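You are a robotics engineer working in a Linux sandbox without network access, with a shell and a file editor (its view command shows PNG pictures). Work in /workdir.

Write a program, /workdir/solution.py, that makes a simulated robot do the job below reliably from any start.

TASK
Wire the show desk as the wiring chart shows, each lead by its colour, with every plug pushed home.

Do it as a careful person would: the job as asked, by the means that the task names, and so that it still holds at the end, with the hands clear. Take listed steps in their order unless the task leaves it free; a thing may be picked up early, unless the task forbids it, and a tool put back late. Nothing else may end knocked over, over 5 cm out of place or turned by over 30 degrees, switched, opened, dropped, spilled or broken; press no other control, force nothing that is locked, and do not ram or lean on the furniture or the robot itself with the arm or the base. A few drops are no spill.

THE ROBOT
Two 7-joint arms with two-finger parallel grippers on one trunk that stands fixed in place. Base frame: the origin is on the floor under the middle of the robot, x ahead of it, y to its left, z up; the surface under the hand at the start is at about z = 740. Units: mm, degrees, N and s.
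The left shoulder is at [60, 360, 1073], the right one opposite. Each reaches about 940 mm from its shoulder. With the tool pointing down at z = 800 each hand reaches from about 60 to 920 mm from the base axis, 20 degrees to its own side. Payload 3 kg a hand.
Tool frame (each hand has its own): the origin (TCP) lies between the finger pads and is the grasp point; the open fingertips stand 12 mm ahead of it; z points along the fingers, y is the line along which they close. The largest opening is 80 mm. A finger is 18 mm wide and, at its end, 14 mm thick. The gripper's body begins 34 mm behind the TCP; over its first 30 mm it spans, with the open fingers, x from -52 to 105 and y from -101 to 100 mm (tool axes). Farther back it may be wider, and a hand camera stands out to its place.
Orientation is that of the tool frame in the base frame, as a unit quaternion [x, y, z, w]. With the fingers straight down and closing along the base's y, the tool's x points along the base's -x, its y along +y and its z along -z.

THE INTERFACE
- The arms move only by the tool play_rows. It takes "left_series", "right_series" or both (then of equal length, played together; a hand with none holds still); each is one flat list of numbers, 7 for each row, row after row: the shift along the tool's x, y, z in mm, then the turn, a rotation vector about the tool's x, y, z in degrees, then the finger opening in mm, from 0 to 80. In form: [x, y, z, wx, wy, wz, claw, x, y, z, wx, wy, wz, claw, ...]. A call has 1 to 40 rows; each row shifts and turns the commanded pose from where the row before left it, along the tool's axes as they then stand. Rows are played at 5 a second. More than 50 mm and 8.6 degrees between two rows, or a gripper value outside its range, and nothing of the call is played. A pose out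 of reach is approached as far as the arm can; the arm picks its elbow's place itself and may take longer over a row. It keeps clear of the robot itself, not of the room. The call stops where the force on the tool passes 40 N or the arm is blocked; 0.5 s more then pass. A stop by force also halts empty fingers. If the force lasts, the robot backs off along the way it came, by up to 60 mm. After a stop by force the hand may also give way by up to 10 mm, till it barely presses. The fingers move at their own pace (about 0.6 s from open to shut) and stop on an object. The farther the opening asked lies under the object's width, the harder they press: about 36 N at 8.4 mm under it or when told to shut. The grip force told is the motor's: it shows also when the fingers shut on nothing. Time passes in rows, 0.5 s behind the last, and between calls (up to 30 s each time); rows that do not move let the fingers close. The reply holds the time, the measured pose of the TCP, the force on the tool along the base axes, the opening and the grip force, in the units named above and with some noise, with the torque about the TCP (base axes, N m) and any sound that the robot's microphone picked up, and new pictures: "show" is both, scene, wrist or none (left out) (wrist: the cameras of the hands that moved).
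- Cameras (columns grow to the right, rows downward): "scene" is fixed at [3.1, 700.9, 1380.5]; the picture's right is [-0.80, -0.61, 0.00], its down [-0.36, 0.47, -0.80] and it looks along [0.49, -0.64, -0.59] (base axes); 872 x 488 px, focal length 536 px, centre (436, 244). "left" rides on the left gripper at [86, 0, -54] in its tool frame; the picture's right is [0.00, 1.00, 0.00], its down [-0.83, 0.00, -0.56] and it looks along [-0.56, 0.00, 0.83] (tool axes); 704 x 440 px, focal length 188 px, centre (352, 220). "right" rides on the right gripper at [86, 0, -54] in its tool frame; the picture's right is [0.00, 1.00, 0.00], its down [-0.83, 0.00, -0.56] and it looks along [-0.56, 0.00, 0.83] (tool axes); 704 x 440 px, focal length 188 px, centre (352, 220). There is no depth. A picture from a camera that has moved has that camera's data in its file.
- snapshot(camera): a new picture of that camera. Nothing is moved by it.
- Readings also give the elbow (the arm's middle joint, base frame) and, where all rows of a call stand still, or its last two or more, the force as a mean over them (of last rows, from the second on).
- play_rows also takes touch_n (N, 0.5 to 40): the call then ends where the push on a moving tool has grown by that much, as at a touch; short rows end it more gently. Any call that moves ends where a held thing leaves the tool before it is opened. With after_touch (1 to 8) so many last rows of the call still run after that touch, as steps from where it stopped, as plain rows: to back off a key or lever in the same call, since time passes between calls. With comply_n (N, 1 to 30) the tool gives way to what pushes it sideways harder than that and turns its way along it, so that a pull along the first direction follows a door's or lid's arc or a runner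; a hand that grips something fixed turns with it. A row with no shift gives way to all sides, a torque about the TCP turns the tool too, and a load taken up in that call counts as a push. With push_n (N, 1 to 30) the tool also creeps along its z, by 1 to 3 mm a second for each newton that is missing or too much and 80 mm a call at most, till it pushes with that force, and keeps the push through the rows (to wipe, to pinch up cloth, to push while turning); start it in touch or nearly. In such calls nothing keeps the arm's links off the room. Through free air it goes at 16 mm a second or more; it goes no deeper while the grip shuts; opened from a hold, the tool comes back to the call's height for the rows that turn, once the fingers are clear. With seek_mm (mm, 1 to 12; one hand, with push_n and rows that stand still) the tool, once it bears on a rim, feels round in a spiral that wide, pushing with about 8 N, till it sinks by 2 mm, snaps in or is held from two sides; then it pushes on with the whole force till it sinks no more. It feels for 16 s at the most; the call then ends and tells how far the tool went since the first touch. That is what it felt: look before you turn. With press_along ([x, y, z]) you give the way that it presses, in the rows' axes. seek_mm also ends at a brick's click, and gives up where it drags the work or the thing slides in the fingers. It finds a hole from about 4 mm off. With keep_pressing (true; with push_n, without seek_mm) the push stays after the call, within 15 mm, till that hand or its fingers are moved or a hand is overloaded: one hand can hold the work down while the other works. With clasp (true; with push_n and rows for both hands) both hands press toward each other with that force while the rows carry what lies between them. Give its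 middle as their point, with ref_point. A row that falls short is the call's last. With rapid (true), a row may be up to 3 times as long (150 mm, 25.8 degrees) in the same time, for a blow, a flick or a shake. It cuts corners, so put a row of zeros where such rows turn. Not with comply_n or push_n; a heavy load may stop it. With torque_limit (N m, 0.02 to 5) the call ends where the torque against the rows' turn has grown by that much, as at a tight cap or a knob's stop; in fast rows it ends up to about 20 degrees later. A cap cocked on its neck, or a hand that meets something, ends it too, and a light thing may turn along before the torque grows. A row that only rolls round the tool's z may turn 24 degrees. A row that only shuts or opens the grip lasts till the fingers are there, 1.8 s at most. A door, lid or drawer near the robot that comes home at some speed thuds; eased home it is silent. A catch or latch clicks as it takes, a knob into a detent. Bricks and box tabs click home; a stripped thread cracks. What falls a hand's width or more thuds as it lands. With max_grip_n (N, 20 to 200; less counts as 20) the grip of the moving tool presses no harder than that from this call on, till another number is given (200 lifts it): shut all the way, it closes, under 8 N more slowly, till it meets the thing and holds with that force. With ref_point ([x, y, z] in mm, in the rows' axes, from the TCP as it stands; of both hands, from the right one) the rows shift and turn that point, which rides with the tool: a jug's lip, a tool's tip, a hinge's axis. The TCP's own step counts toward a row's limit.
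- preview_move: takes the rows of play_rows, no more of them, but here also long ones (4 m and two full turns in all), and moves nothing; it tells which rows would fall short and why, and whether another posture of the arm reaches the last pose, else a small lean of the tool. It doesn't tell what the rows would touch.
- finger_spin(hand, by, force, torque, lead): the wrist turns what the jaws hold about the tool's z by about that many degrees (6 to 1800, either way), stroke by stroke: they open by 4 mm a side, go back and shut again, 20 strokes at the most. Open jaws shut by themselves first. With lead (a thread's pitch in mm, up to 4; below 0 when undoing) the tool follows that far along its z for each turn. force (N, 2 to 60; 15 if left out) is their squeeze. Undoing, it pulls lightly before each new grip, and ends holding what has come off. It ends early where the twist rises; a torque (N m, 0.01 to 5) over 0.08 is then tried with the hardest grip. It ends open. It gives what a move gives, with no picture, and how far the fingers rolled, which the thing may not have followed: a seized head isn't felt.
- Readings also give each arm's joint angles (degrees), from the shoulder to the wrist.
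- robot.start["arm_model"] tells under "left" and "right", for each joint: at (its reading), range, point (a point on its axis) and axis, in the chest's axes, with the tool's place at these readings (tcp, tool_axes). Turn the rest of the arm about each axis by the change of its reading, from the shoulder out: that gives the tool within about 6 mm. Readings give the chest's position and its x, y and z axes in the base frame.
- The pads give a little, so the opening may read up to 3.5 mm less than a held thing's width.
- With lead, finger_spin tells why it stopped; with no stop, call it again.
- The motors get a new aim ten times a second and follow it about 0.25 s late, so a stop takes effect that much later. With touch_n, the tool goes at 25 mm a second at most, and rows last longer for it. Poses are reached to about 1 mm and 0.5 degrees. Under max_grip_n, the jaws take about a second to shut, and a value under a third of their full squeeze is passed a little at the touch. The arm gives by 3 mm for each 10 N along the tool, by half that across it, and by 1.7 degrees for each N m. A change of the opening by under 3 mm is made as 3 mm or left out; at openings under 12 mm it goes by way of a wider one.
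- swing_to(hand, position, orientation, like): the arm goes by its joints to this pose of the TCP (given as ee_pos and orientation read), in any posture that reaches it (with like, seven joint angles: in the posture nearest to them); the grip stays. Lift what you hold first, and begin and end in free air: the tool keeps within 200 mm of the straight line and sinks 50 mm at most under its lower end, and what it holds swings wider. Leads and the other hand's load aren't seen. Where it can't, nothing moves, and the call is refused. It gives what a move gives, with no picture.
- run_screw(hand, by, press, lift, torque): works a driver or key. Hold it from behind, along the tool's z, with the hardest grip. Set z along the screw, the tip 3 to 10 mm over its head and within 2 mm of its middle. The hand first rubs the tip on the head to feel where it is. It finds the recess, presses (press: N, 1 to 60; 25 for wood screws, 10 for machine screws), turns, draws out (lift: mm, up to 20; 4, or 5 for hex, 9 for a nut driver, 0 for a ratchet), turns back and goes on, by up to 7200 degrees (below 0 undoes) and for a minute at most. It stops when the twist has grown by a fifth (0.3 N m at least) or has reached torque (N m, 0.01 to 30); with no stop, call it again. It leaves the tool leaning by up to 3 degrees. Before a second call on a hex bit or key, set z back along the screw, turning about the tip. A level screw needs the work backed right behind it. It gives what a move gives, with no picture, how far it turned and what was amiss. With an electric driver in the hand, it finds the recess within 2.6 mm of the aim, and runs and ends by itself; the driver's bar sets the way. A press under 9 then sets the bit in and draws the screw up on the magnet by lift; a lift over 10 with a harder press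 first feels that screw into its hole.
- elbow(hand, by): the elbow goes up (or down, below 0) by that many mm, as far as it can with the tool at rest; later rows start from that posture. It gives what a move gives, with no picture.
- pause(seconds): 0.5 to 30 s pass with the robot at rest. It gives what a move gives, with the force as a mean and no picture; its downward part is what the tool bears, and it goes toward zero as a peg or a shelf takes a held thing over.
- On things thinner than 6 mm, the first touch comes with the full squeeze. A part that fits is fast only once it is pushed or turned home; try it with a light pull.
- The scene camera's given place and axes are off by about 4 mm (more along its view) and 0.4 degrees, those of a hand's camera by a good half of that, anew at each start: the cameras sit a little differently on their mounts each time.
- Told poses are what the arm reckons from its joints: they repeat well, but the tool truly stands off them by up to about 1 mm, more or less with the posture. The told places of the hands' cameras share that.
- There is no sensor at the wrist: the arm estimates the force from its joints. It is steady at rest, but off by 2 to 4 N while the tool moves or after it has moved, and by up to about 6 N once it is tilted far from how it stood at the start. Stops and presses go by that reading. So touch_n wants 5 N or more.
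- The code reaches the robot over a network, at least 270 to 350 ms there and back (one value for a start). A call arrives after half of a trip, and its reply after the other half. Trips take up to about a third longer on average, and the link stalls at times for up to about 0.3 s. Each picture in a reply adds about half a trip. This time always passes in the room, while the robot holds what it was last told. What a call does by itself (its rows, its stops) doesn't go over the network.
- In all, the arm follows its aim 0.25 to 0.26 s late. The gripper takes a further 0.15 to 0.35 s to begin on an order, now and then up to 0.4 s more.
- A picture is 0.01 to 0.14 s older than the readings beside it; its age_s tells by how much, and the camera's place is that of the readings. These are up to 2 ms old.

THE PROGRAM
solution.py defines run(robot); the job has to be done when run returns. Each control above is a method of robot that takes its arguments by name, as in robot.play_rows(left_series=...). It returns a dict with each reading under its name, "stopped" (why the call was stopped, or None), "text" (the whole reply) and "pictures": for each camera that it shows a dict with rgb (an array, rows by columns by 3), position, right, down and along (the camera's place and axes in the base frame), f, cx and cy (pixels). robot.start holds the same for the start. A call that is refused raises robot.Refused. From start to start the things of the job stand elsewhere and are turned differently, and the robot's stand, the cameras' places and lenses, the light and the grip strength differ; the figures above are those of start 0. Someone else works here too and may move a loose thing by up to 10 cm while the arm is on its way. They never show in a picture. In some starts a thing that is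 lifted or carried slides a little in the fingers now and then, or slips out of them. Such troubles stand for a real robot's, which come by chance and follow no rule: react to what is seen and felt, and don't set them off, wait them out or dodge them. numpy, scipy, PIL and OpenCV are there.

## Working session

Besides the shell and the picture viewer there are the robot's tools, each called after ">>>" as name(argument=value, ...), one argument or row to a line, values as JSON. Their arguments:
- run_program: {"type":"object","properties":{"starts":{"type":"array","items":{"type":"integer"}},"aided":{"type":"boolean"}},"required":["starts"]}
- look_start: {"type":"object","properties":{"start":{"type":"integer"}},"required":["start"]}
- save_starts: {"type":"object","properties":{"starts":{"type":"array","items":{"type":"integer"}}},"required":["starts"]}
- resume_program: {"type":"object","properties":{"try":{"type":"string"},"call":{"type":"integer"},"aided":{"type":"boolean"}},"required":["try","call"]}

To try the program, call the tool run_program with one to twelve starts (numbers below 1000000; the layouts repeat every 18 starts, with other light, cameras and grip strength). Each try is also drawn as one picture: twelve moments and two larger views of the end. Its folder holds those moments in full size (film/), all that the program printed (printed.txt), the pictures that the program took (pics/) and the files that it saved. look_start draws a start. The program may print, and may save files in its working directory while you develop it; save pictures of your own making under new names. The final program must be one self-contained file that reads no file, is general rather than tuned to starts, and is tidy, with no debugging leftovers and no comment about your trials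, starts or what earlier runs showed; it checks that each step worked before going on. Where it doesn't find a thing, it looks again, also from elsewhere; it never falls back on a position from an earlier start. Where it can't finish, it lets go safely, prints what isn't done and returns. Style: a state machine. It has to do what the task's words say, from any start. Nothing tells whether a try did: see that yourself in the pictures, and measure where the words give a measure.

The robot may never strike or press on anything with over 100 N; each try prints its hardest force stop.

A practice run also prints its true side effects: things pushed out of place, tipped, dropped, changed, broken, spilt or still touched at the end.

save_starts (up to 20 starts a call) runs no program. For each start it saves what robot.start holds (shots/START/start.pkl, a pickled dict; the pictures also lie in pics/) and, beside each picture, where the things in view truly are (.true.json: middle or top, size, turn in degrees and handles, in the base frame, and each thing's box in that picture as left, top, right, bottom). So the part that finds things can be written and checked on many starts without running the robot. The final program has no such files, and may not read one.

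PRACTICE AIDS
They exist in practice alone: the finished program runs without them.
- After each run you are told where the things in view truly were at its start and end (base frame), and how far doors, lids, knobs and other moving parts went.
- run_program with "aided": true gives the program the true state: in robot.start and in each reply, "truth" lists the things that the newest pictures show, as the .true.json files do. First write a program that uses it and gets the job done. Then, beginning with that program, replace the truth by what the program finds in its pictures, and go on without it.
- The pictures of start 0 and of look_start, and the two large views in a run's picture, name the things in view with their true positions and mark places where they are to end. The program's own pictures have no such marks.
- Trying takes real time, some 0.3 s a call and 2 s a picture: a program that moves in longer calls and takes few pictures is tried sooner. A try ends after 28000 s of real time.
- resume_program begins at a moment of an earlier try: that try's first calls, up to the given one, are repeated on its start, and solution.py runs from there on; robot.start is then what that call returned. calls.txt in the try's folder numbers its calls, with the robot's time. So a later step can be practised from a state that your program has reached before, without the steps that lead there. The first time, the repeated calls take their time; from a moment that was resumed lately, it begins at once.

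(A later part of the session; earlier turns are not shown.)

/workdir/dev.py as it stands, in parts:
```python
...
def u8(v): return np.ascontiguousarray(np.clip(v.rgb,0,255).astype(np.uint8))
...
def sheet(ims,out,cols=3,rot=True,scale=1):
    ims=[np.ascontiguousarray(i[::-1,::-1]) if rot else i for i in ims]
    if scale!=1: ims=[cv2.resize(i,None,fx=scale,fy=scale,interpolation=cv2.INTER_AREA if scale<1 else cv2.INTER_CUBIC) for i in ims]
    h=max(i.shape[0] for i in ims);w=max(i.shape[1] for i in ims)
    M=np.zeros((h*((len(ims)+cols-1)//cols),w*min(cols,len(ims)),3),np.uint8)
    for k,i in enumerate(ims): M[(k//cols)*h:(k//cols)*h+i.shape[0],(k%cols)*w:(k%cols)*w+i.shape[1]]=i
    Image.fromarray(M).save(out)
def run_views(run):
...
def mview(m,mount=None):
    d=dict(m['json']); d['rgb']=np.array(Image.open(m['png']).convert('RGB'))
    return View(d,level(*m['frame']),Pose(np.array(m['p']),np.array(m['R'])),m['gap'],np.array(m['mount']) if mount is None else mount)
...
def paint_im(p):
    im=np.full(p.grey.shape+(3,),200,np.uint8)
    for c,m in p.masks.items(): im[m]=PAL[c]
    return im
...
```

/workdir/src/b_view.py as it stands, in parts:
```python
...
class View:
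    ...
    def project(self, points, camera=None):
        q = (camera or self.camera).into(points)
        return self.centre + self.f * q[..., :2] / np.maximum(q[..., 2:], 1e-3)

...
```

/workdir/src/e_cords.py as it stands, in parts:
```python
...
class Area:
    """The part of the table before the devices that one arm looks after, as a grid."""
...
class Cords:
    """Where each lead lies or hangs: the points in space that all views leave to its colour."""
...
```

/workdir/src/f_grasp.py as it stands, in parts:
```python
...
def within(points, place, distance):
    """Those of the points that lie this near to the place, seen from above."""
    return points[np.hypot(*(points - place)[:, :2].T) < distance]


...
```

```bash
cd /workdir && cat src/m_arm.py src/p_job.py
```

```text
# ---------------------------------------------------------------------------------- the arms

SHOULDER = np.array([60.0, 360.0, 1073.0])      # the left one, in the base frame
HOVER_Z, CARRY_Z, TRAVEL_Z, SURVEY_Z = 63.0, 75.0, 140.0, 160.0     # heights of the TCP
UPRIGHT = [0.0, 0.0, 0.0, 130.0, 0.0, 60.0, 0.0]    # joint angles with the elbow over the shoulder


class Arm:
    """One arm: its last reading, the pose it was last told, and moves to poses in its frame."""

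    def __init__(self, robot, name):
        self.robot, self.name = robot, name
        self.side = 1 if name == 'left' else -1
        self.frame = level(0, 0, TABLE_HEIGHT)      # the desk frame as this arm reckons it
        self.mount = np.zeros(6)                    # the error of its camera's mount
        self._note(robot.start)
        self.aim, self.grip = self.pose, min(self.gap, 80.0)

    def _note(self, reply):
        self.reply = reply
        self.pose = self.frame.inverse() @ Pose(np.array(reply[self.name + '_ee_pos'], float),
                                                Rotation.from_quat(reply[self.name + '_orientation']).as_matrix())
        self.gap = float(reply[self.name + '_finger_gap'])

    def _arrive(self, reply, end):
        """Notes the reply to a move that was to lead to the pose end; True if nothing stopped it."""
        self._note(reply)
        shift, angle = self.off_by(end)
        self.aim = self.pose if reply['stopped'] or shift > 2.5 or angle > 1.0 else end
        return not reply['stopped']

    def shift_frame(self, origin):
        """Takes this pose as the origin of the desk frame from now on."""
        self.frame = self.frame @ origin
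        self.pose, self.aim = origin.inverse() @ self.pose, origin.inverse() @ self.aim

    def off_by(self, pose):
        """How far the tool stands from this pose, in mm and in degrees."""
        return (np.linalg.norm(pose.p - self.pose.p),
                np.degrees(Rotation.from_matrix(pose.R.T @ self.pose.R).magnitude()))

    def corrected(self, pose):
        """The aim that brings the tool to this nearby pose, given how far it stands off its aim now."""
        return pose.shifted(self.aim.p - self.pose.p)

    def reaches(self, tool):
        """Whether the arm can go down to this pose and up again without folding or twisting too far."""
        x, y, z = (self.frame @ tool.at_height(CARRY_Z)).out([0, 0, -207]) - SHOULDER * [1, self.side, 1]
        return np.hypot(np.hypot(x, y) - 88, z) > 225 and abs(wrap(facing(tool) - 0.5 * bearing([x, y]))) < 115

    def play(self, rows, end, **options):
        """Plays rows that lead to the pose end; True if nothing stopped them."""
        series = {self.name + '_series': [float(x) for row in rows for x in row]}
        return self._arrive(self.robot.play_rows(**series, **options), end)

    def swing(self, pose):
        """Goes through free air by the joints, since straight moves let the elbow drift aside."""
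        goal = self.frame @ pose
        try:
            reply = self.robot.swing_to(hand=self.name, position=goal.p.tolist(), like=UPRIGHT,
                                        orientation=Rotation.from_matrix(goal.R).as_quat().tolist())
        except self.robot.Refused:
            return self.move(pose)
        return self._arrive(reply, pose)

    def move(self, *poses, grip=None, step=40.0, rest=0, look=False, **options):
        """Goes through these poses in straight lines; True if nothing stopped it."""
        self.grip = self.grip if grip is None else float(np.clip(grip, 0, 80))
        rows, ends, here = [], [], self.aim
        for pose in poses:
            spin = Rotation.from_matrix(here.R.T @ pose.R).as_rotvec(degrees=True)
            count = int(np.ceil(max(np.linalg.norm(pose.p - here.p) / step, np.linalg.norm(spin) / 7, 1)))
            shift = (pose.p - here.p) / count
            for _ in range(count):
                change = np.concatenate([shift @ here.R, spin / count])
                here = here.nudged(change)
                rows.append([*change, self.grip])
                ends.append(here)
        for _ in range(max(rest, int(look))):
            rows.append([0.0] * 6 + [self.grip])
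            ends.append(here)
        for first in range(0, len(rows), 40):
            last = min(first + 40, len(rows))
            if look and last == len(rows):
                options['show'] = 'wrist'
            if not self.play(rows[first:last], ends[last - 1], **options):
                return False
        return True

    def feel(self, *poses, force=9.0, **options):
        """Goes slowly through these poses and stops at a touch; True if there was none."""
        return self.move(*poses, step=10.0, touch_n=force, **options)

    def view(self):
        """The picture of this hand's camera as it stands now."""
        picture = (self.reply.get('pictures') or {}).get(self.name)
        if picture is None:
            picture = self.robot.snapshot(camera=self.name)['pictures'][self.name]
        return View(picture, self.frame, self.pose, self.gap, self.mount)

    def look(self, pose):
        """The picture from this pose, with the fingers out of the way."""
        self.swing(pose)
        self.move(pose, grip=80, look=True)
        return self.view()

    def rise(self, z):
        """Goes straight up to at least this height."""
        if self.aim.p[2] < z:
            self.move(self.aim.at_height(z), step=20.0)

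    def park(self):
        rest = tool_at(-120.0, 370.0 * self.side, 300.0)
        if self.off_by(rest)[0] > 10:
            self.rise(SURVEY_Z)
            self.swing(rest)

# ---------------------------------------------------------------------------------- the job

MAX_TRIES = 14                      # for each plug


class Job:
    """The state machine: each state is a method that returns the next one, or None at the end."""

    def __init__(self, robot):
        self.robot = robot
        self.arms = [Arm(robot, name) for name in ('left', 'right')]
        self.arm = None             # the arm that is out over the desk
        self.chart = None
        self.ends = []
        self.cords = {}             # what each arm's last survey showed
        self.fresh = set()          # the arms whose survey is newer than the last handling
        self.searches = 0           # surveys in a row that missed a plug
        self.planner = None
        self.end = self.grasp = None
        self.held = None            # the pose of the held plug in the tool's frame
        self.pushes = 0

    def run(self):
        state = self.find_desk
        while state:
            try:
                state = state()
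            except self.robot.Refused as refusal:
                print(f'A move was refused: {refusal}')
                state = {self.finish: None, self.give_up: self.finish}.get(state, self.give_up)
        if not self.ends:
            print('Not done: no lead is plugged in.')
        for end in self.ends:
            if not end.home:
                print(f'Not done: the {end.colour} plug is not home in the {end.name}.')

    def use(self, arm):
        """Makes room for this arm."""
        if arm is not self.arm:
            self.arms[self.arms.index(arm) - 1].park()
            self.arm = arm
        return arm

    # ------------------------------------------------------------------ the desk and its chart

    def find_desk(self):
        row = find_row([arm.view() for arm in self.arms])
        for x in (420.0, 560.0):
            row = row or find_row([arm.look(tool_at(x, 220.0 * arm.side, 340.0)) for arm in self.arms])
        if row is None:
            print('The devices were not found.')
            return None
        for arm in self.arms:
            arm.shift_frame(row)
        return self.find_chart

    def find_chart(self):
        for x, y, z, tilt in ((-90, 20, 340, 42), (-130, 60, 310, 40), (-130, -20, 380, 30), (-70, -40, 300, 45)):
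            self.chart = read_chart(self.use(self.arms[y < 0]).look(tool_at(x, y, z, tilt=tilt)))
            if self.chart:
                return self.find_sockets
        print('The chart could not be read.')
        return self.finish

    def find_sockets(self):
        left, right = self.arms
        views = {left: [], right: []}
        for shift in (0, 25, -25):
            found = {}
            for arm in (left, right):
                self.use(arm).swing(tool_at(-110, 0, 210, tilt=10))
                for y, yaw in ((20, 0), (110, 28), (130, -28), (290, -28), (340, 6), (310, 24)):
                    x, aside, _ = -105 * heading(yaw * arm.side)
                    spot = tool_at(x, arm.side * y + aside + shift, 105, arm.side * yaw, 22)
                    views[arm].append(arm.look(spot))
                arm.move(tool_at(-100, arm.pose.p[1], SURVEY_Z))
                found[arm] = measure_sockets(views[arm])
            if all(found.values()) and self.assign_sockets({arm: found[arm][2] for arm in found}):
                for arm, (mount, origin, _) in found.items():
                    arm.mount = mount
                    arm.shift_frame(origin)
                return self.survey
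        print('The sockets were not found.')
        return self.finish

    def assign_sockets(self, found):
        """Makes the ends from the sockets that each arm saw; False unless they are all there."""
        left, right = self.arms
        ys = [*found[left], *(y for y in found[right] if y < found[left][-1] - 15)]
        if len(ys) != MIXER_PORTS + DEVICE_PORTS:
            return False
        first = int(np.argmin([np.ptp(np.diff(ys[k:k + MIXER_PORTS])) for k in range(DEVICE_PORTS + 1)]))
        mixer, devices = ys[first:first + MIXER_PORTS], ys[:first] + ys[first + MIXER_PORTS:]
        if np.ptp(np.diff(mixer)) > 8:
            return False
        for colour, (on_mixer, on_device) in self.chart.items():
            arm = left if on_device < first else right
            pair = []
            for name, y in (('mixer', mixer[on_mixer]), ('device', devices[on_device])):
                own = min(found[arm], key=lambda other: abs(other - y))
                pair.append(End(colour, name, arm, own if abs(own - y) < 8 else y))
            pair[0].partner, pair[1].partner = pair[1], pair[0]
            self.ends += pair
        return True

    # ------------------------------------------------------------------ looking and choosing

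    def survey(self):
        """Looks over this arm's half of the desk: which plugs are home, and where the rest lie."""
        arm = self.arm
        dx, dy = ((0, 0), (-30, 60), (-15, -60))[self.searches % 3]
        spots = [tool_at(x + dx, (y + dy) * arm.side, SURVEY_Z, tilt=-18) for x, y in ((-45, 70), (-150, 215), (-45, 360))]
        if arm.off_by(spots[0])[0] > arm.off_by(spots[-1])[0]:
            spots.reverse()
        arm.rise(CARRY_Z + 15)
        views = [arm.look(spot) for spot in spots]
        area = Area(arm.side)
        self.cords[arm] = Cords(views, area)
        ends = [end for end in self.ends if end.arm is arm]
        for end in ends:
            self.check_socket(views, end)
        for colour in COLOURS:
            empty = sorted((end for end in ends if end.colour == colour and not end.plug), key=lambda end: end.y)
            plugs = [plug for plug in find_plugs(views, colour, area) if not self.is_shadow(plug)] if empty else []
            plugs = sorted(plugs[:len(empty)], key=lambda plug: plug.pose.p[1])
            if 0 < len(plugs) < len(empty):
                empty = [min(empty, key=lambda end: abs(end.y - plugs[0].pose.p[1]))]
            for end, plug in zip(empty, plugs):
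                end.plug = plug
        self.cords[arm].drop_shadows([end.plug for end in self.ends if end.plug and end.colour == 'black'])
        if self.searches < 2 and any(not end.plug and end.tries < MAX_TRIES for end in ends):
            self.searches += 1
            return self.survey
        for end in ends:
            if not end.plug and end.partner.plug:
                end.plug = self.cords[arm].far_end(end.partner.plug)
        self.searches = 0
        self.fresh.add(arm)
        return self.choose

    def is_shadow(self, plug):
        """Whether what looks like a black plug lies where a coloured one leaves no room for it."""
        return plug.colour == 'black' and plug.pose.p[2] < 12 and any(
            over_plug(end.plug, plug.pose.p) < 5
            for end in self.ends if end.plug and end.colour != 'black' and not end.in_socket)

    @staticmethod
    def check_socket(views, end):
        """Notes whether this end's socket has its plug in it, and whether that is home."""
        end.plug = None
        if end.tries:
            plug = fit_plug(views, end.colour, end.seat, IN_SOCKET)
            clear = plug.match > 0.7
            if body_share(views, plug) > 0.5 and (clear or end.home):
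                end.plug = plug if clear else Plug(end.colour, end.seat)
        end.home = end.home and end.plug is not None and end.plug.pose.p[0] > end.seat.p[0] - 2.0

    def choose(self):
        todo = [end for end in self.ends if not end.home and end.tries < MAX_TRIES]
        stale = [arm for arm in self.arms if arm not in (self.cords if todo else self.fresh)]
        if stale:
            self.use(stale[0])
            return self.survey
        if not todo:
            return self.finish
        self.planner = Planner(self.ends, [end for end in todo if end.plug], self.cords)
        for end in self.planner.ranking(self.arm):
            if end.arm not in self.fresh:
                self.use(end.arm)
                return self.survey
            grasp = self.planner.grasps[end]
            if grasp is None or end.missed:
                grasp = plan_tug(end, self.cords[end.arm], self.planner.solids(end)) or grasp
            if grasp:
                self.use(end.arm)
                self.end, self.grasp = end, grasp
                end.tries += 1
                self.fresh.clear()
                return self.tug if grasp.path else self.pick
        for end in todo:
            end.tries += MAX_TRIES // 3
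        self.fresh.clear()
        self.use(todo[0].arm)
        return self.survey

    # ------------------------------------------------------------------ handling

    def hover(self, **options):
        arm, tool = self.arm, self.grasp.tool
        x, y, z = tool.p
        return (arm.swing(tool_at(np.clip(x, -150, -60), y, TRAVEL_Z, facing(tool), -8)) and
                arm.move(tool.at_height(max(HOVER_Z, z + 30)), grip=self.grasp.gap, step=30.0, rest=2, **options))

    def close(self):
        """Feels down to the grasp and shuts the fingers; False if something was in their way."""
        arm, tool = self.arm, self.grasp.tool
        arm.feel(arm.corrected(tool))
        if arm.pose.p[2] > tool.p[2] + 3.0:
            return False
        return arm.move(grip=0, rest=2)

    def tug(self):
        arm, end, path = self.arm, self.end, self.grasp.path
        end.missed, end.tugged = False, np.vstack([end.tugged, self.grasp.tool.p])
        if self.hover() and self.close() and 1.0 < arm.gap < 4 * CORD_RADIUS:
            arm.feel(arm.aim.shifted([0, 0, 7.0]), *path, path[-1].shifted([0, 0, -5.0]))
        return self.let_go

    def pick(self):
        arm, end, plug = self.arm, self.end, self.end.plug
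        if not self.hover(look=True):
            return self.survey
        seen = fit_plug([arm.view()], plug.colour, plug.pose, UNDER_HAND)
        end.doubted = not end.doubted and (seen.match < 0.5 or np.linalg.norm(seen.pose.p - plug.pose.p) > 3.5)
        if end.doubted:
            return self.survey
        end.missed = not self.close() or abs(arm.gap - (plug.kind.width - 1.1)) > 1.2
        if end.missed:
            return self.let_go
        ahead = (plug.pose.p - arm.pose.p) @ heading(plug.pose.yaw)
        fingers = level(*arm.pose.p[:2], plug.pose.p[2], facing(arm.pose))
        self.held = arm.pose.inverse() @ fingers.nudged([ahead, 0, 0, 0, -plug.pose.pitch, 0])
        self.pushes = 0
        return self.push if end.in_socket else self.lift

    def holding(self):
        return self.arm.gap > KINDS[self.end.colour].width - 4

    def see_held(self):
        """Updates where the plug sits in the fingers; False unless it could go in like that."""
        arm, colour = self.arm, self.end.colour
        view = arm.view()
        pads = [arm.pose.out(box([-PAD - 1, PAD + 1], side * np.array([0, FINGER]) + side * arm.gap / 2, [-11, 13]))
                for side in (-1, 1)]
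        view.open = ~view.stencil(*pads) if colour == 'black' else np.ones_like(view.open)
        plug = fit_plug([view], colour, arm.pose @ self.held, IN_HAND, 8.0)
        clear = plug.match > 0.6
        if clear:
            self.held = arm.pose.inverse() @ plug.pose
        home = self.tool_for(0.0)
        return self.holding() and (clear or not self.pushes) and -5 < -home.pitch < 24 and hand_room(home, arm.gap) > 1

    def tool_for(self, standoff):
        """The tool's pose that holds the plug square before its socket, this far from home."""
        return self.end.seat.shifted([-standoff, 0, 0]) @ self.held.inverse()

    def standoff(self):
        return self.end.seat.p[0] - (self.arm.pose @ self.held).p[0]

    def lift(self):
        arm = self.arm
        arm.move(arm.aim.shifted(-8 * heading(facing(arm.aim))).at_height(CARRY_Z), step=15.0)
        return self.carry if self.holding() else self.let_go

    def carry(self):
        """Takes the plug to before its socket and looks at it there, with the bare table behind it."""
        there = self.arm.move(tool_at(-110, self.end.y, CARRY_Z + 5, tilt=-25), step=20.0, look=True)
        return self.line_up if there and self.see_held() and self.pushes < 3 else self.lay_down

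    def line_up(self):
        arm, tip = self.arm, KINDS[self.end.colour].tip
        before = self.tool_for(tip + 6)
        if not (arm.move(before.at_height(CARRY_Z), step=20.0) and arm.feel(before, force=12.0) and self.holding()):
            return self.lay_down
        arm.move(arm.corrected(self.tool_for(tip + 3)), rest=1)
        return self.push

    def push(self):
        arm, end, tip = self.arm, self.end, KINDS[self.end.colour].tip
        self.pushes += 1
        arm.play([[0.0] * 7] * 10, arm.aim, push_n=30, seek_mm=2 + 2 * self.pushes, press_along=arm.pose.R[0].tolist())
        snapped = 'snap' in arm.reply['text']
        if not snapped and self.holding() and self.standoff() < tip - 3:
            arm.feel(arm.aim.shifted([self.standoff() + 7, 0, 0]), force=35.0)
            snapped = 'snap' in arm.reply['text']
        end.home = self.standoff() < (4.0 if snapped else 1.0)
        if end.home or not self.holding():
            return self.let_go
        arm.move(arm.aim.shifted([self.standoff() - tip - 6, 0, 0]), step=8.0)
        return self.lift

    def lay_down(self):
        arm = self.arm
        if self.holding():
            tool = self.planner.free_spot(self.end, arm.pose.p) @ self.held.inverse()
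            arm.rise(CARRY_Z)
            arm.move(tool.at_height(CARRY_Z), step=20.0)
            arm.feel(tool.shifted([0, 0, 1.5]))
        return self.let_go

    def let_go(self):
        arm = self.arm
        if arm.grip == 0:
            arm.move(grip=max(arm.gap + 6, CORD_GAP), rest=2)
        arm.rise(CARRY_Z + 15)
        return self.survey

    def give_up(self):
        if self.arm and self.arm.grip == 0:
            self.lay_down()
            self.let_go()
        return self.finish

    def finish(self):
        for arm in self.arms:
            arm.park()
        return None


def run(robot):
    Job(robot).run()
```

```bash
cd /workdir && cat dbg_log.py dbg_job.py lg.sh lg2.sh sv.py dev.py; ls runs | tail -30
```

```text
import json as _json, sys as _sys, time as _time
_view0=Arm.view
TAG=['']
def _view(self):
    v=_view0(self)
    cam=self.frame@v.told
    with open('views.jsonl','a') as f:
        f.write(_json.dumps(dict(hand=self.name,tag=TAG[0],t=self.reply['time_s'],cam=cam.p.tolist(),along=cam.R[:,2].tolist(),p=v.tool.p.tolist(),R=v.tool.R.tolist(),gap=v.gap,mount=list(map(float,self.mount)),
            frame=[*self.frame.p.tolist(),self.frame.yaw],truth=[t for t in self.reply.get('truth',[]) if 'plug' in t['name']]))+'\n')
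    NV[0]+=1
    return v
NV=[0]; NC=[0]
Arm.view=_view

def _log(*a):
    with open('log.txt','a') as f: f.write(' '.join(str(x) for x in a)+'\n')
np.set_printoptions(precision=1,suppress=True,linewidth=200)
_play0=Arm._arrive
def _play(self,reply,end):
    ok=_play0(self,reply,end)
    extra=[l for l in self.reply['text'].split('\n') if l.startswith(('heard','the ','stopped')) ]
    extra=[e.replace('the commanded pose is now the measured one','').replace('tool went since the first touch','').replace('it sank and bears again, or is held from two sides','sank')[:130] for e in extra]
    if extra: _log('     !',self.reply['time_s'],self.pose.p,'F',self.reply[self.name+'_force'],'gap',self.gap,extra)
    elif self.off_by(end)[0]>3 or self.off_by(end)[1]>2: _log('     ! short',self.reply['time_s'],self.pose.p,np.array(self.off_by(end)))
    return ok
Arm._arrive=_play
_note0=Arm._note
def _note(self,reply):
    _note0(self,reply)
    with open('joints.txt','a') as f: f.write(f"{reply['time_s']} {self.name[0]} {TAG[0].split(' ')[0]} {np.array(reply[self.name+'_ee_pos']).round()} t{-self.pose.pitch:.0f} y{facing(self.pose):.0f} q {np.array(reply[self.name+'_joint angles']).round()} e {np.array(reply[self.name+'_elbow']).round()}\n".replace('. ',' ').replace('.]',']'))
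Arm._note=_note
_fit0=fit_plug
def fit_plug(views,colour,guess,freedom,*a,**k):
    r=_fit0(views,colour,guess,freedom,*a,**k)
    d=guess.inverse()@r.pose
    if freedom is IN_HAND or freedom is UNDER_HAND:
        _log('     fit','hand' if freedom is IN_HAND else 'hover',d.p,Rotation.from_matrix(d.R).as_rotvec(degrees=True),'m %.2f'%r.match,'v',NV[0]-1)
    if freedom is IN_SOCKET: SEAT.append(f'{colour[:3]}{d.p[0]:+.1f}/{r.match:.2f}/{body_share(views,r):.2f}')
    return r
SEAT=[]
def _nm(e): return ('K' if e.colour=='black' else e.colour[0].upper())+e.name[0]
def _run(self):
    state=self.find_desk; n=0
    while state:
        name=state.__name__; TAG[0]=name+(' '+_nm(self.end) if self.end else ''); t0=_time.process_time()
        state=state(); a=self.arm; n+=1
        s=f"{a.reply['time_s'] if a else 0} {name}"
        if name=='find_chart': s+=f' {self.chart}'
        if name=='find_sockets': s+=' '+' '.join(f'{x.frame.p} {x.frame.yaw:.2f} {x.mount}' for x in self.arms)+' '+' '.join(f'{_nm(e)}{e.y:.1f}' for e in self.ends)
        if name=='survey':
            s+=f' v{NV[0]-3} '+' '.join(f'{_nm(e)}'+('=' if e.home else f'({e.plug.pose.p[0]:.0f},{e.plug.pose.p[1]:.0f},{e.plug.pose.p[2]:.1f},{e.plug.pose.yaw:.0f},{e.plug.match:.2f})' if e.plug else '?') for e in self.ends if e.arm is a)+' | '+' '.join(SEAT); SEAT.clear()
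        if name=='choose' and state in (self.pick,self.tug):
            g=self.grasp; P=self.planner
            s+=f' {_nm(self.end)} try{self.end.tries}'
            if g: s+=f' at {g.tool.p} yaw {wrap(facing(g.tool)):.0f} tilt {-g.tool.pitch:.0f} gap {g.gap:.0f} cost {g.cost:.2f}'+(f' TUG to {g.path[-1].p}' if g.path else '')
            s+=' | '+' '.join(f'{_nm(e)}:'+(f'{x.cost:.1f}' if x else 'X') for e,x in P.grasps.items() if not x or x.cost>0)
        if name in ('pick','push','tug','lay_down'): s+=f' tcp {a.pose.p} yaw {facing(a.pose):.1f} tilt {-a.pose.pitch:.1f} gap {a.gap}'
        if name=='push': s+=f' standoff {self.standoff():.1f}'
        if name in ('survey','choose'): s+=f' cpu {_time.process_time()-t0:.1f}'
        if not (name in('lift','carry','line_up','let_go') and state.__name__ in ('carry','line_up','push','survey')): _log(s,'->',state.__name__ if state else None)
        if n>330: break
    left=[_nm(e) for e in self.ends if not e.home]
    _log('END',left); print('left:',left)
Job.run=_run
#!/bin/bash
# compact log: lg.sh run [from to]
grep -v -e 'fit hover' -e 'choose cpu' -e 'find_' runs/$1/log.txt | sed -E -e 's/ cpu [0-9.]*//' -e 's/stopped in row [0-9]+ \((left|right) hand\)//' -e 's/,(1\.00|0\.9[0-9])\)/)/g' -e 's/ \| ([a-z]{3}[-+][0-9.]+\/[0-9.]+\/[0-9.]+ ?)* *->/ ->/' -e 's/ -> (choose|pick|lift|let_go)$//' -e 's/the force on the tool changed by as much as was asked.*/TOUCH/' -e 's/ +/ /g' | awk -v a=${2:-0} -v b=${3:-99999} '{t=($1 ~ /^[0-9.]+$/)?$1:t; if(t>=a && t<=b) print}' | cut -c1-220
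#!/bin/bash
# very compact log
./lg.sh "$@" | grep -v -e ' pick tcp.*gap [0-9.]*$' -e "heard: snap" -e 'push tcp.*standoff -\?[01]\.[0-9]$' -e 'fit hand.* m \(1.00\|0.[89]\)' -e 'leant' | sed -E -e 's/ at \[[^]]*\]//' -e 's/ gap [0-9]+ cost 0.00//' -e 's/ tilt 8 / /' -e 's/ survey v/ v/' -e 's/ choose / > /' -e 's/ [A-Z][md]=//g' | cut -c1-180
# usage: sv.py run out idx... [-c cols -s scale]
import sys,argparse
from dev import *
a=argparse.ArgumentParser();a.add_argument('run');a.add_argument('out');a.add_argument('idx',nargs='+',type=int);a.add_argument('-c',type=int,default=3);a.add_argument('-s',type=float,default=1);a.add_argument('--crop',default=None)
a=a.parse_args()
V=run_views(a.run)
ims=[]
for i in a.idx:
    im=np.ascontiguousarray(u8(mview(V[i]))[::-1,::-1])
    if a.crop:
        l,t,r,b=map(int,a.crop.split(',')); im=np.ascontiguousarray(im[t:b,l:r])
    if a.s!=1: im=cv2.resize(im,None,fx=a.s,fy=a.s,interpolation=cv2.INTER_AREA if a.s<1 else cv2.INTER_CUBIC)
    cv2.putText(im,f"{i} {V[i]['t']} {V[i]['tag']}",(3,12),0,0.42,(255,0,255),1,cv2.LINE_AA)
    ims.append(im)
sheet(ims,a.out,a.c,rot=False)
import glob,os,pickle,json,sys,time
src=''.join(open(f).read() for f in sorted(glob.glob('/workdir/src/[a-y]_*.py')))
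exec(compile(src,'src','exec'))
from PIL import Image
def start_views(s):
    d=pickle.load(open(f'/workdir/shots/{s}/start.pkl','rb'))
    F=level(0,0,740)
    return [View(d['pictures'][h],F,F.inverse()@Pose(np.array(d[h+'_ee_pos']),Rotation.from_quat(d[h+'_orientation']).as_matrix()),d[h+'_finger_gap'],np.zeros(6)) for h in ('left','right')]
CAMR=np.array([[0,1,0],[-0.8275,0,-0.5615],[-0.5615,0,0.8275]]).T
def file_view(png,gap=80,mount=np.zeros(6)):
    d=json.load(open(png[:-4]+'.json')); d['rgb']=np.array(Image.open(png).convert('RGB'))
    R=np.column_stack([d[k] for k in ('right','down','along')])@CAMR.T
    return View(d,Pose(np.array(d['position'])-R@CAMERA_IN_TOOL,R),gap,mount)
def u8(v): return np.ascontiguousarray(np.clip(v.rgb,0,255).astype(np.uint8))
def poly(im,px,col=(255,0,255),closed=True,s=1):
    cv2.polylines(im,[np.round(((np.clip(px,-3000,3000)+.5)*s-.5)*16).astype(np.int32)],closed,col,1,cv2.LINE_AA,shift=4)
def sheet(ims,out,cols=3,rot=True,scale=1):
    ims=[np.ascontiguousarray(i[::-1,::-1]) if rot else i for i in ims]
    if scale!=1: ims=[cv2.resize(i,None,fx=scale,fy=scale,interpolation=cv2.INTER_AREA if scale<1 else cv2.INTER_CUBIC) for i in ims]
    h=max(i.shape[0] for i in ims);w=max(i.shape[1] for i in ims)
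    M=np.zeros((h*((len(ims)+cols-1)//cols),w*min(cols,len(ims)),3),np.uint8)
    for k,i in enumerate(ims): M[(k//cols)*h:(k//cols)*h+i.shape[0],(k%cols)*w:(k%cols)*w+i.shape[1]]=i
    Image.fromarray(M).save(out)
def run_views(run):
    run=f'/workdir/runs/{run}'
    pics=[(f[:-5]+'.png',json.load(open(f))) for f in sorted(glob.glob(run+'/pics/*.json')) if 'true' not in f]
    out=[];k0=0
    for l in open(run+'/views.jsonl'):
        m=json.loads(l)
        c=[k for k,(f,j) in enumerate(pics) if m['hand'] in f and np.allclose(j['position'],m['cam'],atol=.06) and np.allclose(j['along'],m['along'],atol=3e-4)]
        c2=[k for k in c if k>=k0] or c[-1:]
        if not c2: out.append(m); continue
        k=c2[0]; k0=k+1
        m['png']=pics[k][0]; m['json']=pics[k][1]; out.append(m)
    return out
def mview(m,mount=None):
    d=dict(m['json']); d['rgb']=np.array(Image.open(m['png']).convert('RGB'))
    return View(d,level(*m['frame']),Pose(np.array(m['p']),np.array(m['R'])),m['gap'],np.array(m['mount']) if mount is None else mount)
np.set_printoptions(precision=1,suppress=True,linewidth=200)
def draw_plug(im,v,pl,s=1,col=(255,0,255)):
    for P in (body_points(pl.kind),BOOT_POINTS,tip_points(pl.kind)): poly(im,v.outline(pl.pose.out(P)),col,s=s)
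PAL=dict(yellow=(255,255,0),green=(0,200,0),red=(255,0,0),orange=(255,130,0),black=(0,0,0),blue=(0,80,255))
def paint_im(p):
    im=np.full(p.grey.shape+(3,),200,np.uint8)
    for c,m in p.masks.items(): im[m]=PAL[c]
    return im
def true_plug(t):
    c=t['name'].split()[0]; y=t['yaw']+90
    return Plug(c,Pose(np.array(t['centre'])+heading(y)*(t['size'][2]/2-KINDS[c].tip-14),turn('Z',y)))
def ortho(views,area,z=2.2,s=2):
    xs=np.arange(10,-330,-1./s);ys=np.arange(area.ys[-1],area.ys[0],-1./s)
    P=np.stack(np.broadcast_arrays(xs[:,None],ys,z),-1)
    best=np.zeros(P.shape[:2]+(3,),np.float32);bd=np.full(P.shape[:2],1e9)
    for v in views:
        d=np.hypot(*(P-v.camera.p)[...,:2].transpose(2,0,1))+1e4*~v.sees(P); k=d<bd
        best[k]=v.sample(v.rgb,P)[k]; bd[k]=d[k]
    f=lambda p:np.stack([(ys[0]-np.asarray(p)[...,1])*s,(xs[0]-np.asarray(p)[...,0])*s],-1)
    return np.ascontiguousarray(np.clip(best*1.15,0,255).astype(np.uint8)),f
def cords_im(views,side,s=1.5):
    A=Area(side);C=Cords(views,A);im,f=ortho(views,A,s=s); im2=np.full_like(im,225)
    for c,P in C.points.items():
        for p,q in zip(P,f(P)):
            col=np.array(PAL[c],float); 
            if p[2]>8: col=col*.45+np.array([255,0,255])*.55 if c=='black' else col*.55
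            cv2.rectangle(im2,(int(q[0])-1,int(q[1])-1),(int(q[0])+1,int(q[1])+1),col.tolist(),-1)
    return im,im2,C,f
005_start8
006_start0
006_start14
006_start4
006_start8
007_start0
007_start1
007_start2
007_start3
007_start4
007_start5
007_start6
007_start7
007_start8
008_start0
008_start7
009_start0
009_start6
010_start0
010_start1
010_start10
010_start11
010_start12
010_start13
010_start14
010_start16
010_start17
010_start7
010_start8
010_start9
```

```bash
cd /workdir && ./lg.sh 010_start11 170 300; python3 sv.py 010_start11 v/a.png 31 32 33 34 35 36 -c 2
```

```text
182.2 survey v28 Ym(-133,164,7.1,-31) Yd(-103,216,7.1,-31) Gm= Gd= Rm(-87,26,8.1,-2) Rd(-85,86,7.9,-1)
182.2 choose Ym try1 at [-135.4 165.2 14.3] yaw -31 tilt 8 gap 30 cost 0.00 | Rd:0.2
193.5 pick tcp [-135.2 165.4 14.2] yaw -30.8 tilt 7.8 gap 20.2
 fit hand [ 0.6 0. -0.5] [-0.2 -1.3 0.1] m 0.92 v 32
 ! 207.6 [-16.4 139.7 40.5] F [-5.8, -0.7, 2.4] gap 20.2 ['the left : [7.1, -0.2, 0.4]', 'heard: snap', ': sank; ']
207.6 push tcp [-16.4 139.7 40.5] yaw -0.2 tilt 6.4 gap 20.2 standoff -1.0
 ! short 212.8 [-44.7 78.8 153.7] [10.8 0.2]
 ! short 214.5 [-45.9 63.8 160.8] [6.4 0.7]
 ! 217.2 [-145.5 207.6 153. ] F [10.8, -12.7, -14.2] gap 77.7 ['stopped (left hand): the force on the tool passed its limit at 40 N (the readings are from after the stop); ']
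 ! 218.7 [-145. 209.6 152.5] F [11.5, -13.1, -16.0] gap 77.4 [': the force on the tool passed its limit at 43 N (the readings are from after the stop); ']
 ! 220.5 [-52.4 332.3 152.2] F [1.0, -24.6, -10.5] gap 66.5 ['stopped (left hand): the force on the tool passed its limit at 54 N (the readings are from after the stop); ']
 ! 221.7 [-50.5 332.6 151.4] F [0.2, -18.0, -7.7] gap 60.5 [': the force on the tool passed its limit at 60 N (the readings are from after the stop); ']
221.7 survey v33 Ym= Yd(-82,226,5.9,19) Gm= Gd= Rm(-87,26,6.7,-1) Rd(-85,86,6.8,-1)
221.7 choose Yd try1 at [-85.3 224.9 14.3] yaw 19 tilt 8 gap 30 cost 0.00
232.2 pick tcp [-85.5 225.1 14.3] yaw 18.8 tilt 7.8 gap 20.2
 ! 237.8 [-99. 379.5 76.8] F [2.9, -5.2, -2.9] gap 20.2 [': the force on the tool passed its limit at 43 N (the readings are from after the stop); ']
237.8 carry -> lay_down
242.9 lay_down tcp [-98. 378.5 15.7] yaw 0.2 tilt 9.9 gap 20.2
 ! short 246.1 [-97.5 376.1 87.7] [4.2 0.4]
257.8 survey v37 Ym= Yd(-91,376,6.1,50) Gm= Gd= Rm(-87,26,7.5,-2) Rd(-86,86,7.7,-1)
273.3 survey v40 Om(-62,-153,6.5,-17) Od(-81,-209,6.6,-18) Km(-134,-22,6.6,24) Kd(-130,-62,6.7,22) Bm(-101,-290,7.0,-29) Bd(-130,-342,6.7,-30)
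273.3 choose Kd try1 at [-132.6 -62.9 14.3] yaw 22 tilt 8 gap 22 cost 0.00 | Yd:0.2
283.9 pick tcp [-132.8 -63.1 13.9] yaw 22.6 tilt 8.0 gap 12.1
 fit hand [ 0. -0.1 -0.1] [-0. 1.5 -0. ] m 0.99 v 44
 ! 298.9 [ -13.4 -255.1 38.9] F [2.9, 0.2, -1.8] gap 12.1 ['the right : [10.0, -0.1, -0.1]', 'heard: snap', ': sank; ']
298.9 push tcp [ -13.4 -255.1 38.9] yaw 0.2 tilt 7.6 gap 12.1 standoff -3.8
```

View /workdir/v/a.png

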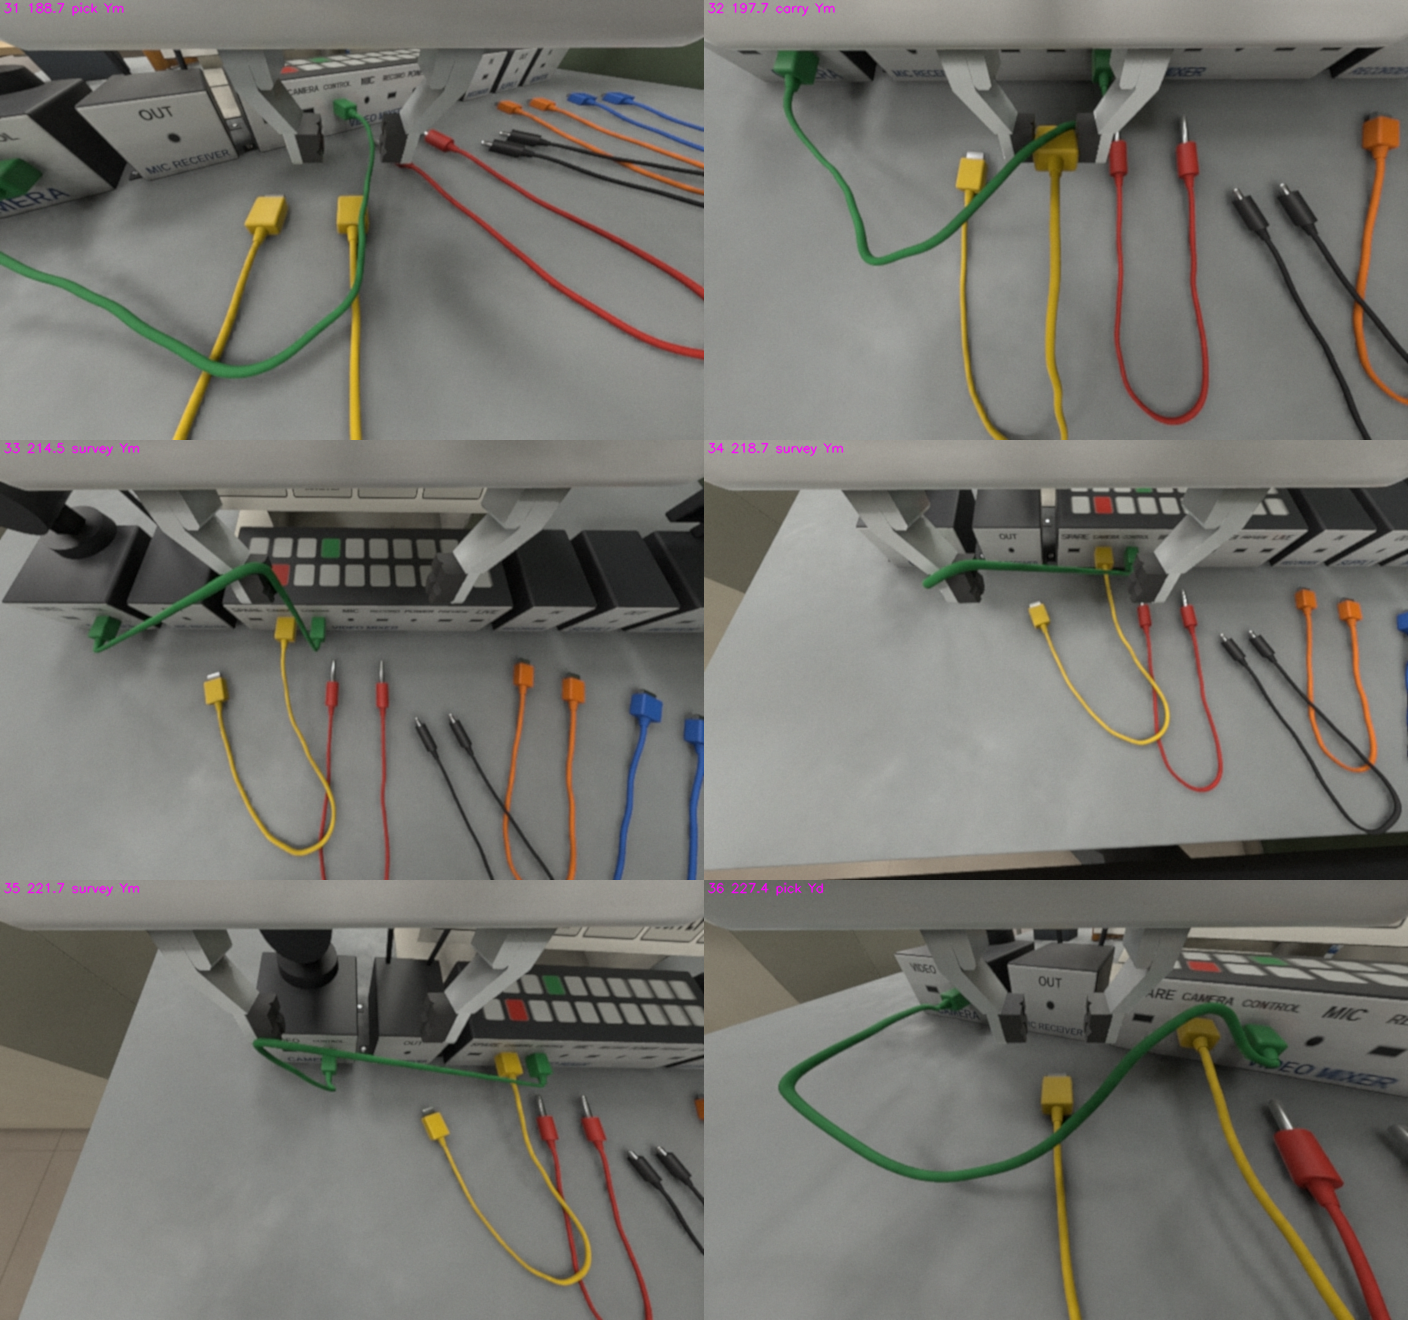

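```bash
cd /workdir && cat t_plan.py; python3 t_plan.py 010_start11:28; python3 sv.py 010_start11 v/b.png 33 34 35 36 -c 4 -s 3 --crop 200,40,330,180;  python3 sv.py 010_start11 v/c.png 28 29 30 -c 2
```

```text
# offline: rebuild a Job from logged surveys and show the plan.  usage: t_plan.py run leftIdx rightIdx [home ends]
from dev import *
SY=dict(Yd=392,Gd=347,Rd=256,Ym=136,Gm=98,Rm=60,Om=22,Km=-16,Bm=-92,Od=-169,Kd=-259,Bd=-349)
import re
CN=dict(Y='yellow',G='green',R='red',O='orange',K='black',B='blue')
def nm(e): return ('K' if e.colour=='black' else e.colour[0].upper())+e.name[0]
class FakeArm(Arm):
    def __init__(s,name): s.name=name; s.side=1 if name=='left' else -1; s.views=[]
    def off_by(s,p): return 0,0
    def rise(s,z): pass
    def park(s): pass
    def look(s,p): return s.views.pop(0)
def job(run,idxs):
    V=run_views(run); log=open(f'runs/{run}/log.txt').read()
    sy={n:float(y) for n,y in re.findall(r'([A-Z][md])(-?[0-9.]+)',[l for l in log.split('\n') if 'find_sockets' in l and 'survey' in l][0])}
    J=Job.__new__(Job); J.arms=[FakeArm('left'),FakeArm('right')]; J.ends=[]; J.cords={}; J.fresh=set(); J.arm=None
    for c in 'YGROKB':
        p=[End(CN[c],n,J.arms[c in 'OKB'],sy[c+n[0]]) for n in ('mixer','device')]; p[0].partner,p[1].partner=p[1],p[0]; J.ends+=p
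    J.vs={}
    for i in idxs:
        line=[l for l in log.split('\n') if f'survey v{i} ' in l][0]
        a=J.arms[V[i]['hand']=='right']; a.frame=level(*V[i]['frame']); a.views=[mview(m) for m in V[i:i+3]]; J.vs[a]=list(a.views)
        for e in J.ends:
            if nm(e)+'=' in line: e.home=True; e.tries=1
        J.arm=a; J.searches=2; J.survey()
    J.planner=Planner(J.ends,[e for e in J.ends if e.plug and not e.home],J.cords)
    return J
def draw(J,a,gs=(),s=1.5):
    im,f=ortho(J.vs[a],Area(a.side),s=s)
    for e in J.ends:
        if e.arm is a and e.plug and not e.home:
            poly(im,f(e.pose.out([[-14,-8,0],[14,-8,0],[22,0,0],[14,8,0],[-14,8,0]])),(255,255,255))
    for g in gs:
        for sd in (-1,1): poly(im,f(g.tool.out(box([-9,9],sd*(g.gap/2+np.array([0,14])),[12])[[0,1,3,2]])),(255,0,255))
        if g.path: poly(im,f(np.array([g.tool.p]+[p.p for p in g.path])),(0,255,255),False)
    return im
if __name__=='__main__':
    ims=[]
    for arg in sys.argv[1:]:
        run,idx=arg.split(':'); J=job(run,list(map(int,idx.split(','))))
        t=time.time(); P=J.planner; c=P.costs(); print(arg,' '.join(f"{nm(e)}:{c[e]:.2f}/"+(f"{P.grasps[e].cost:.1f}" if P.grasps[e] else 'X') for e in sorted(c,key=c.get)),'%.1fs'%(time.time()-t))
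        for a in J.cords:
            gs=[]
            for e in P.loose:
                if e.arm is a:
                    g=P.grasps[e]
                    if not g:
                        t=time.time(); g=plan_tug(e,J.cords[a],P.solids(e)); print('  tug',nm(e),g and (g.tool.p,g.path[-1].p,round(wrap(facing(g.tool))),round(wrap(facing(g.path[-1]))),round(-g.tool.pitch),round(g.cost,2)),'%.1fs'%(time.time()-t))
                    if g: gs.append(g)
            im=draw(J,a,gs,1.3); cv2.putText(im,arg,(3,12),0,.45,(255,0,255),1); ims.append(im)
    sheet(ims,'v/a.png',2,rot=False)
010_start11:28 Ym:1.11/0.0 Yd:1.48/0.0 Rd:2.04/0.2 Rm:2.62/0.0 0.0s
```

View /workdir/v/a.png

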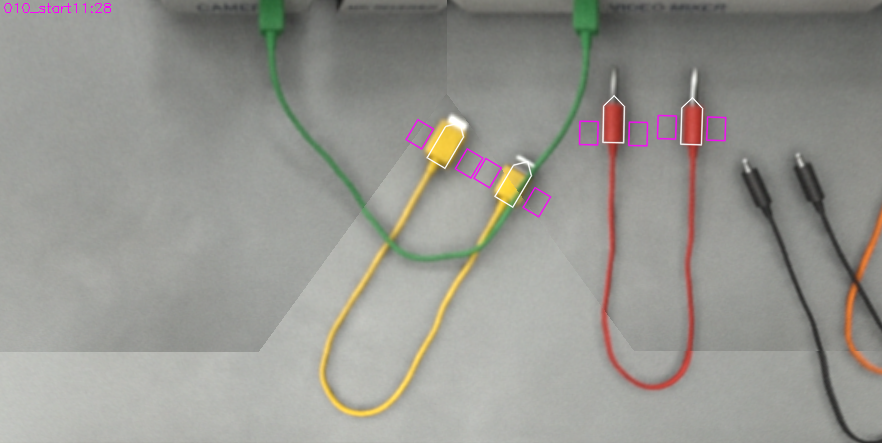

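View /workdir/v/b.png

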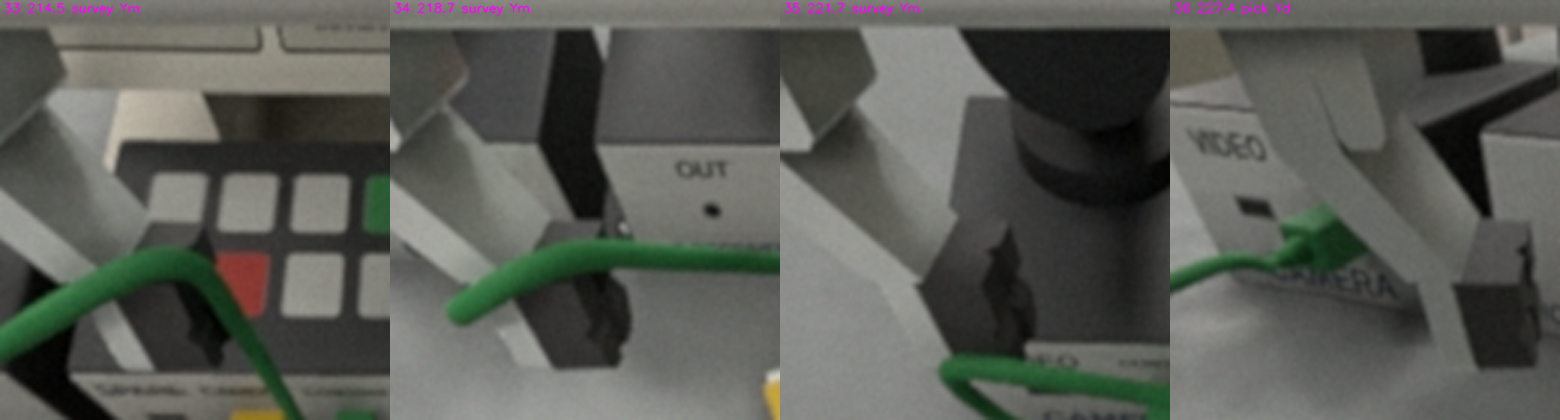

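View /workdir/v/c.png

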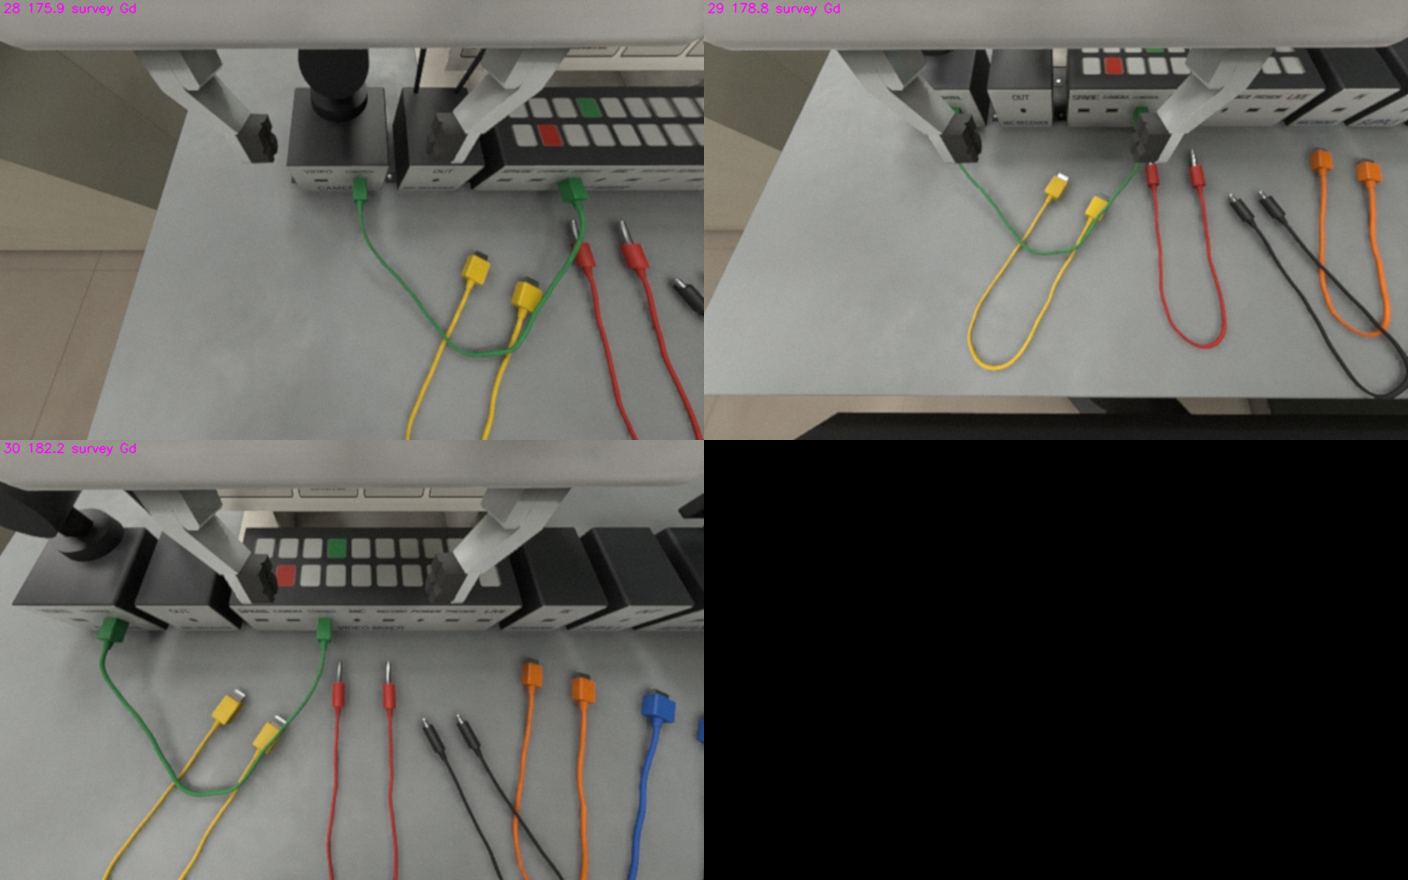

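```bash
cd /workdir && cat > t7.py <<'E'
from dev import *
V=run_views('010_start11'); vs=[mview(m) for m in V[28:32]]
C=Cords(vs[:3],Area(1))
P=C.points['green']; print(within(P,np.array([-133,164,0]),35))
ims=[]
for v in vs:
    c=v.project([-133,164,7]).astype(int)
    for im in (u8(v),paint_im(v.paint)):
        ims.append(cv2.resize(np.ascontiguousarray(im[c[1]-30:c[1]+30,c[0]-30:c[0]+30]),None,fx=5,fy=5,interpolation=cv2.INTER_NEAREST))
sheet(ims,'v/a.png',4)
E
python3 t7.py
```

```text
[[-164.   176.     2.2]
 [-162.   174.     2.2]
 [-162.   176.     2.2]
 [-160.   174.     2.2]
 [-160.   176.     2.2]
 [-158.   172.     2.2]
 [-158.   174.     2.2]
 [-156.   172.     2.2]
 [-154.   170.     2.2]
 [-154.   172.     2.2]
 [-152.   170.     2.2]
 [-150.   168.     2.2]
 [-148.   168.     2.2]
 [-128.   150.     2.2]
 [-126.   148.     2.2]
 [-124.   146.     2.2]
 [-124.   148.     2.2]
 [-122.   144.     2.2]
 [-122.   146.     2.2]
 [-120.   144.     2.2]
 [-120.   146.     2.2]
 [-118.   142.     2.2]
 [-118.   144.     2.2]
 [-118.   146.     2.2]
 [-116.   144.     2.2]]
```

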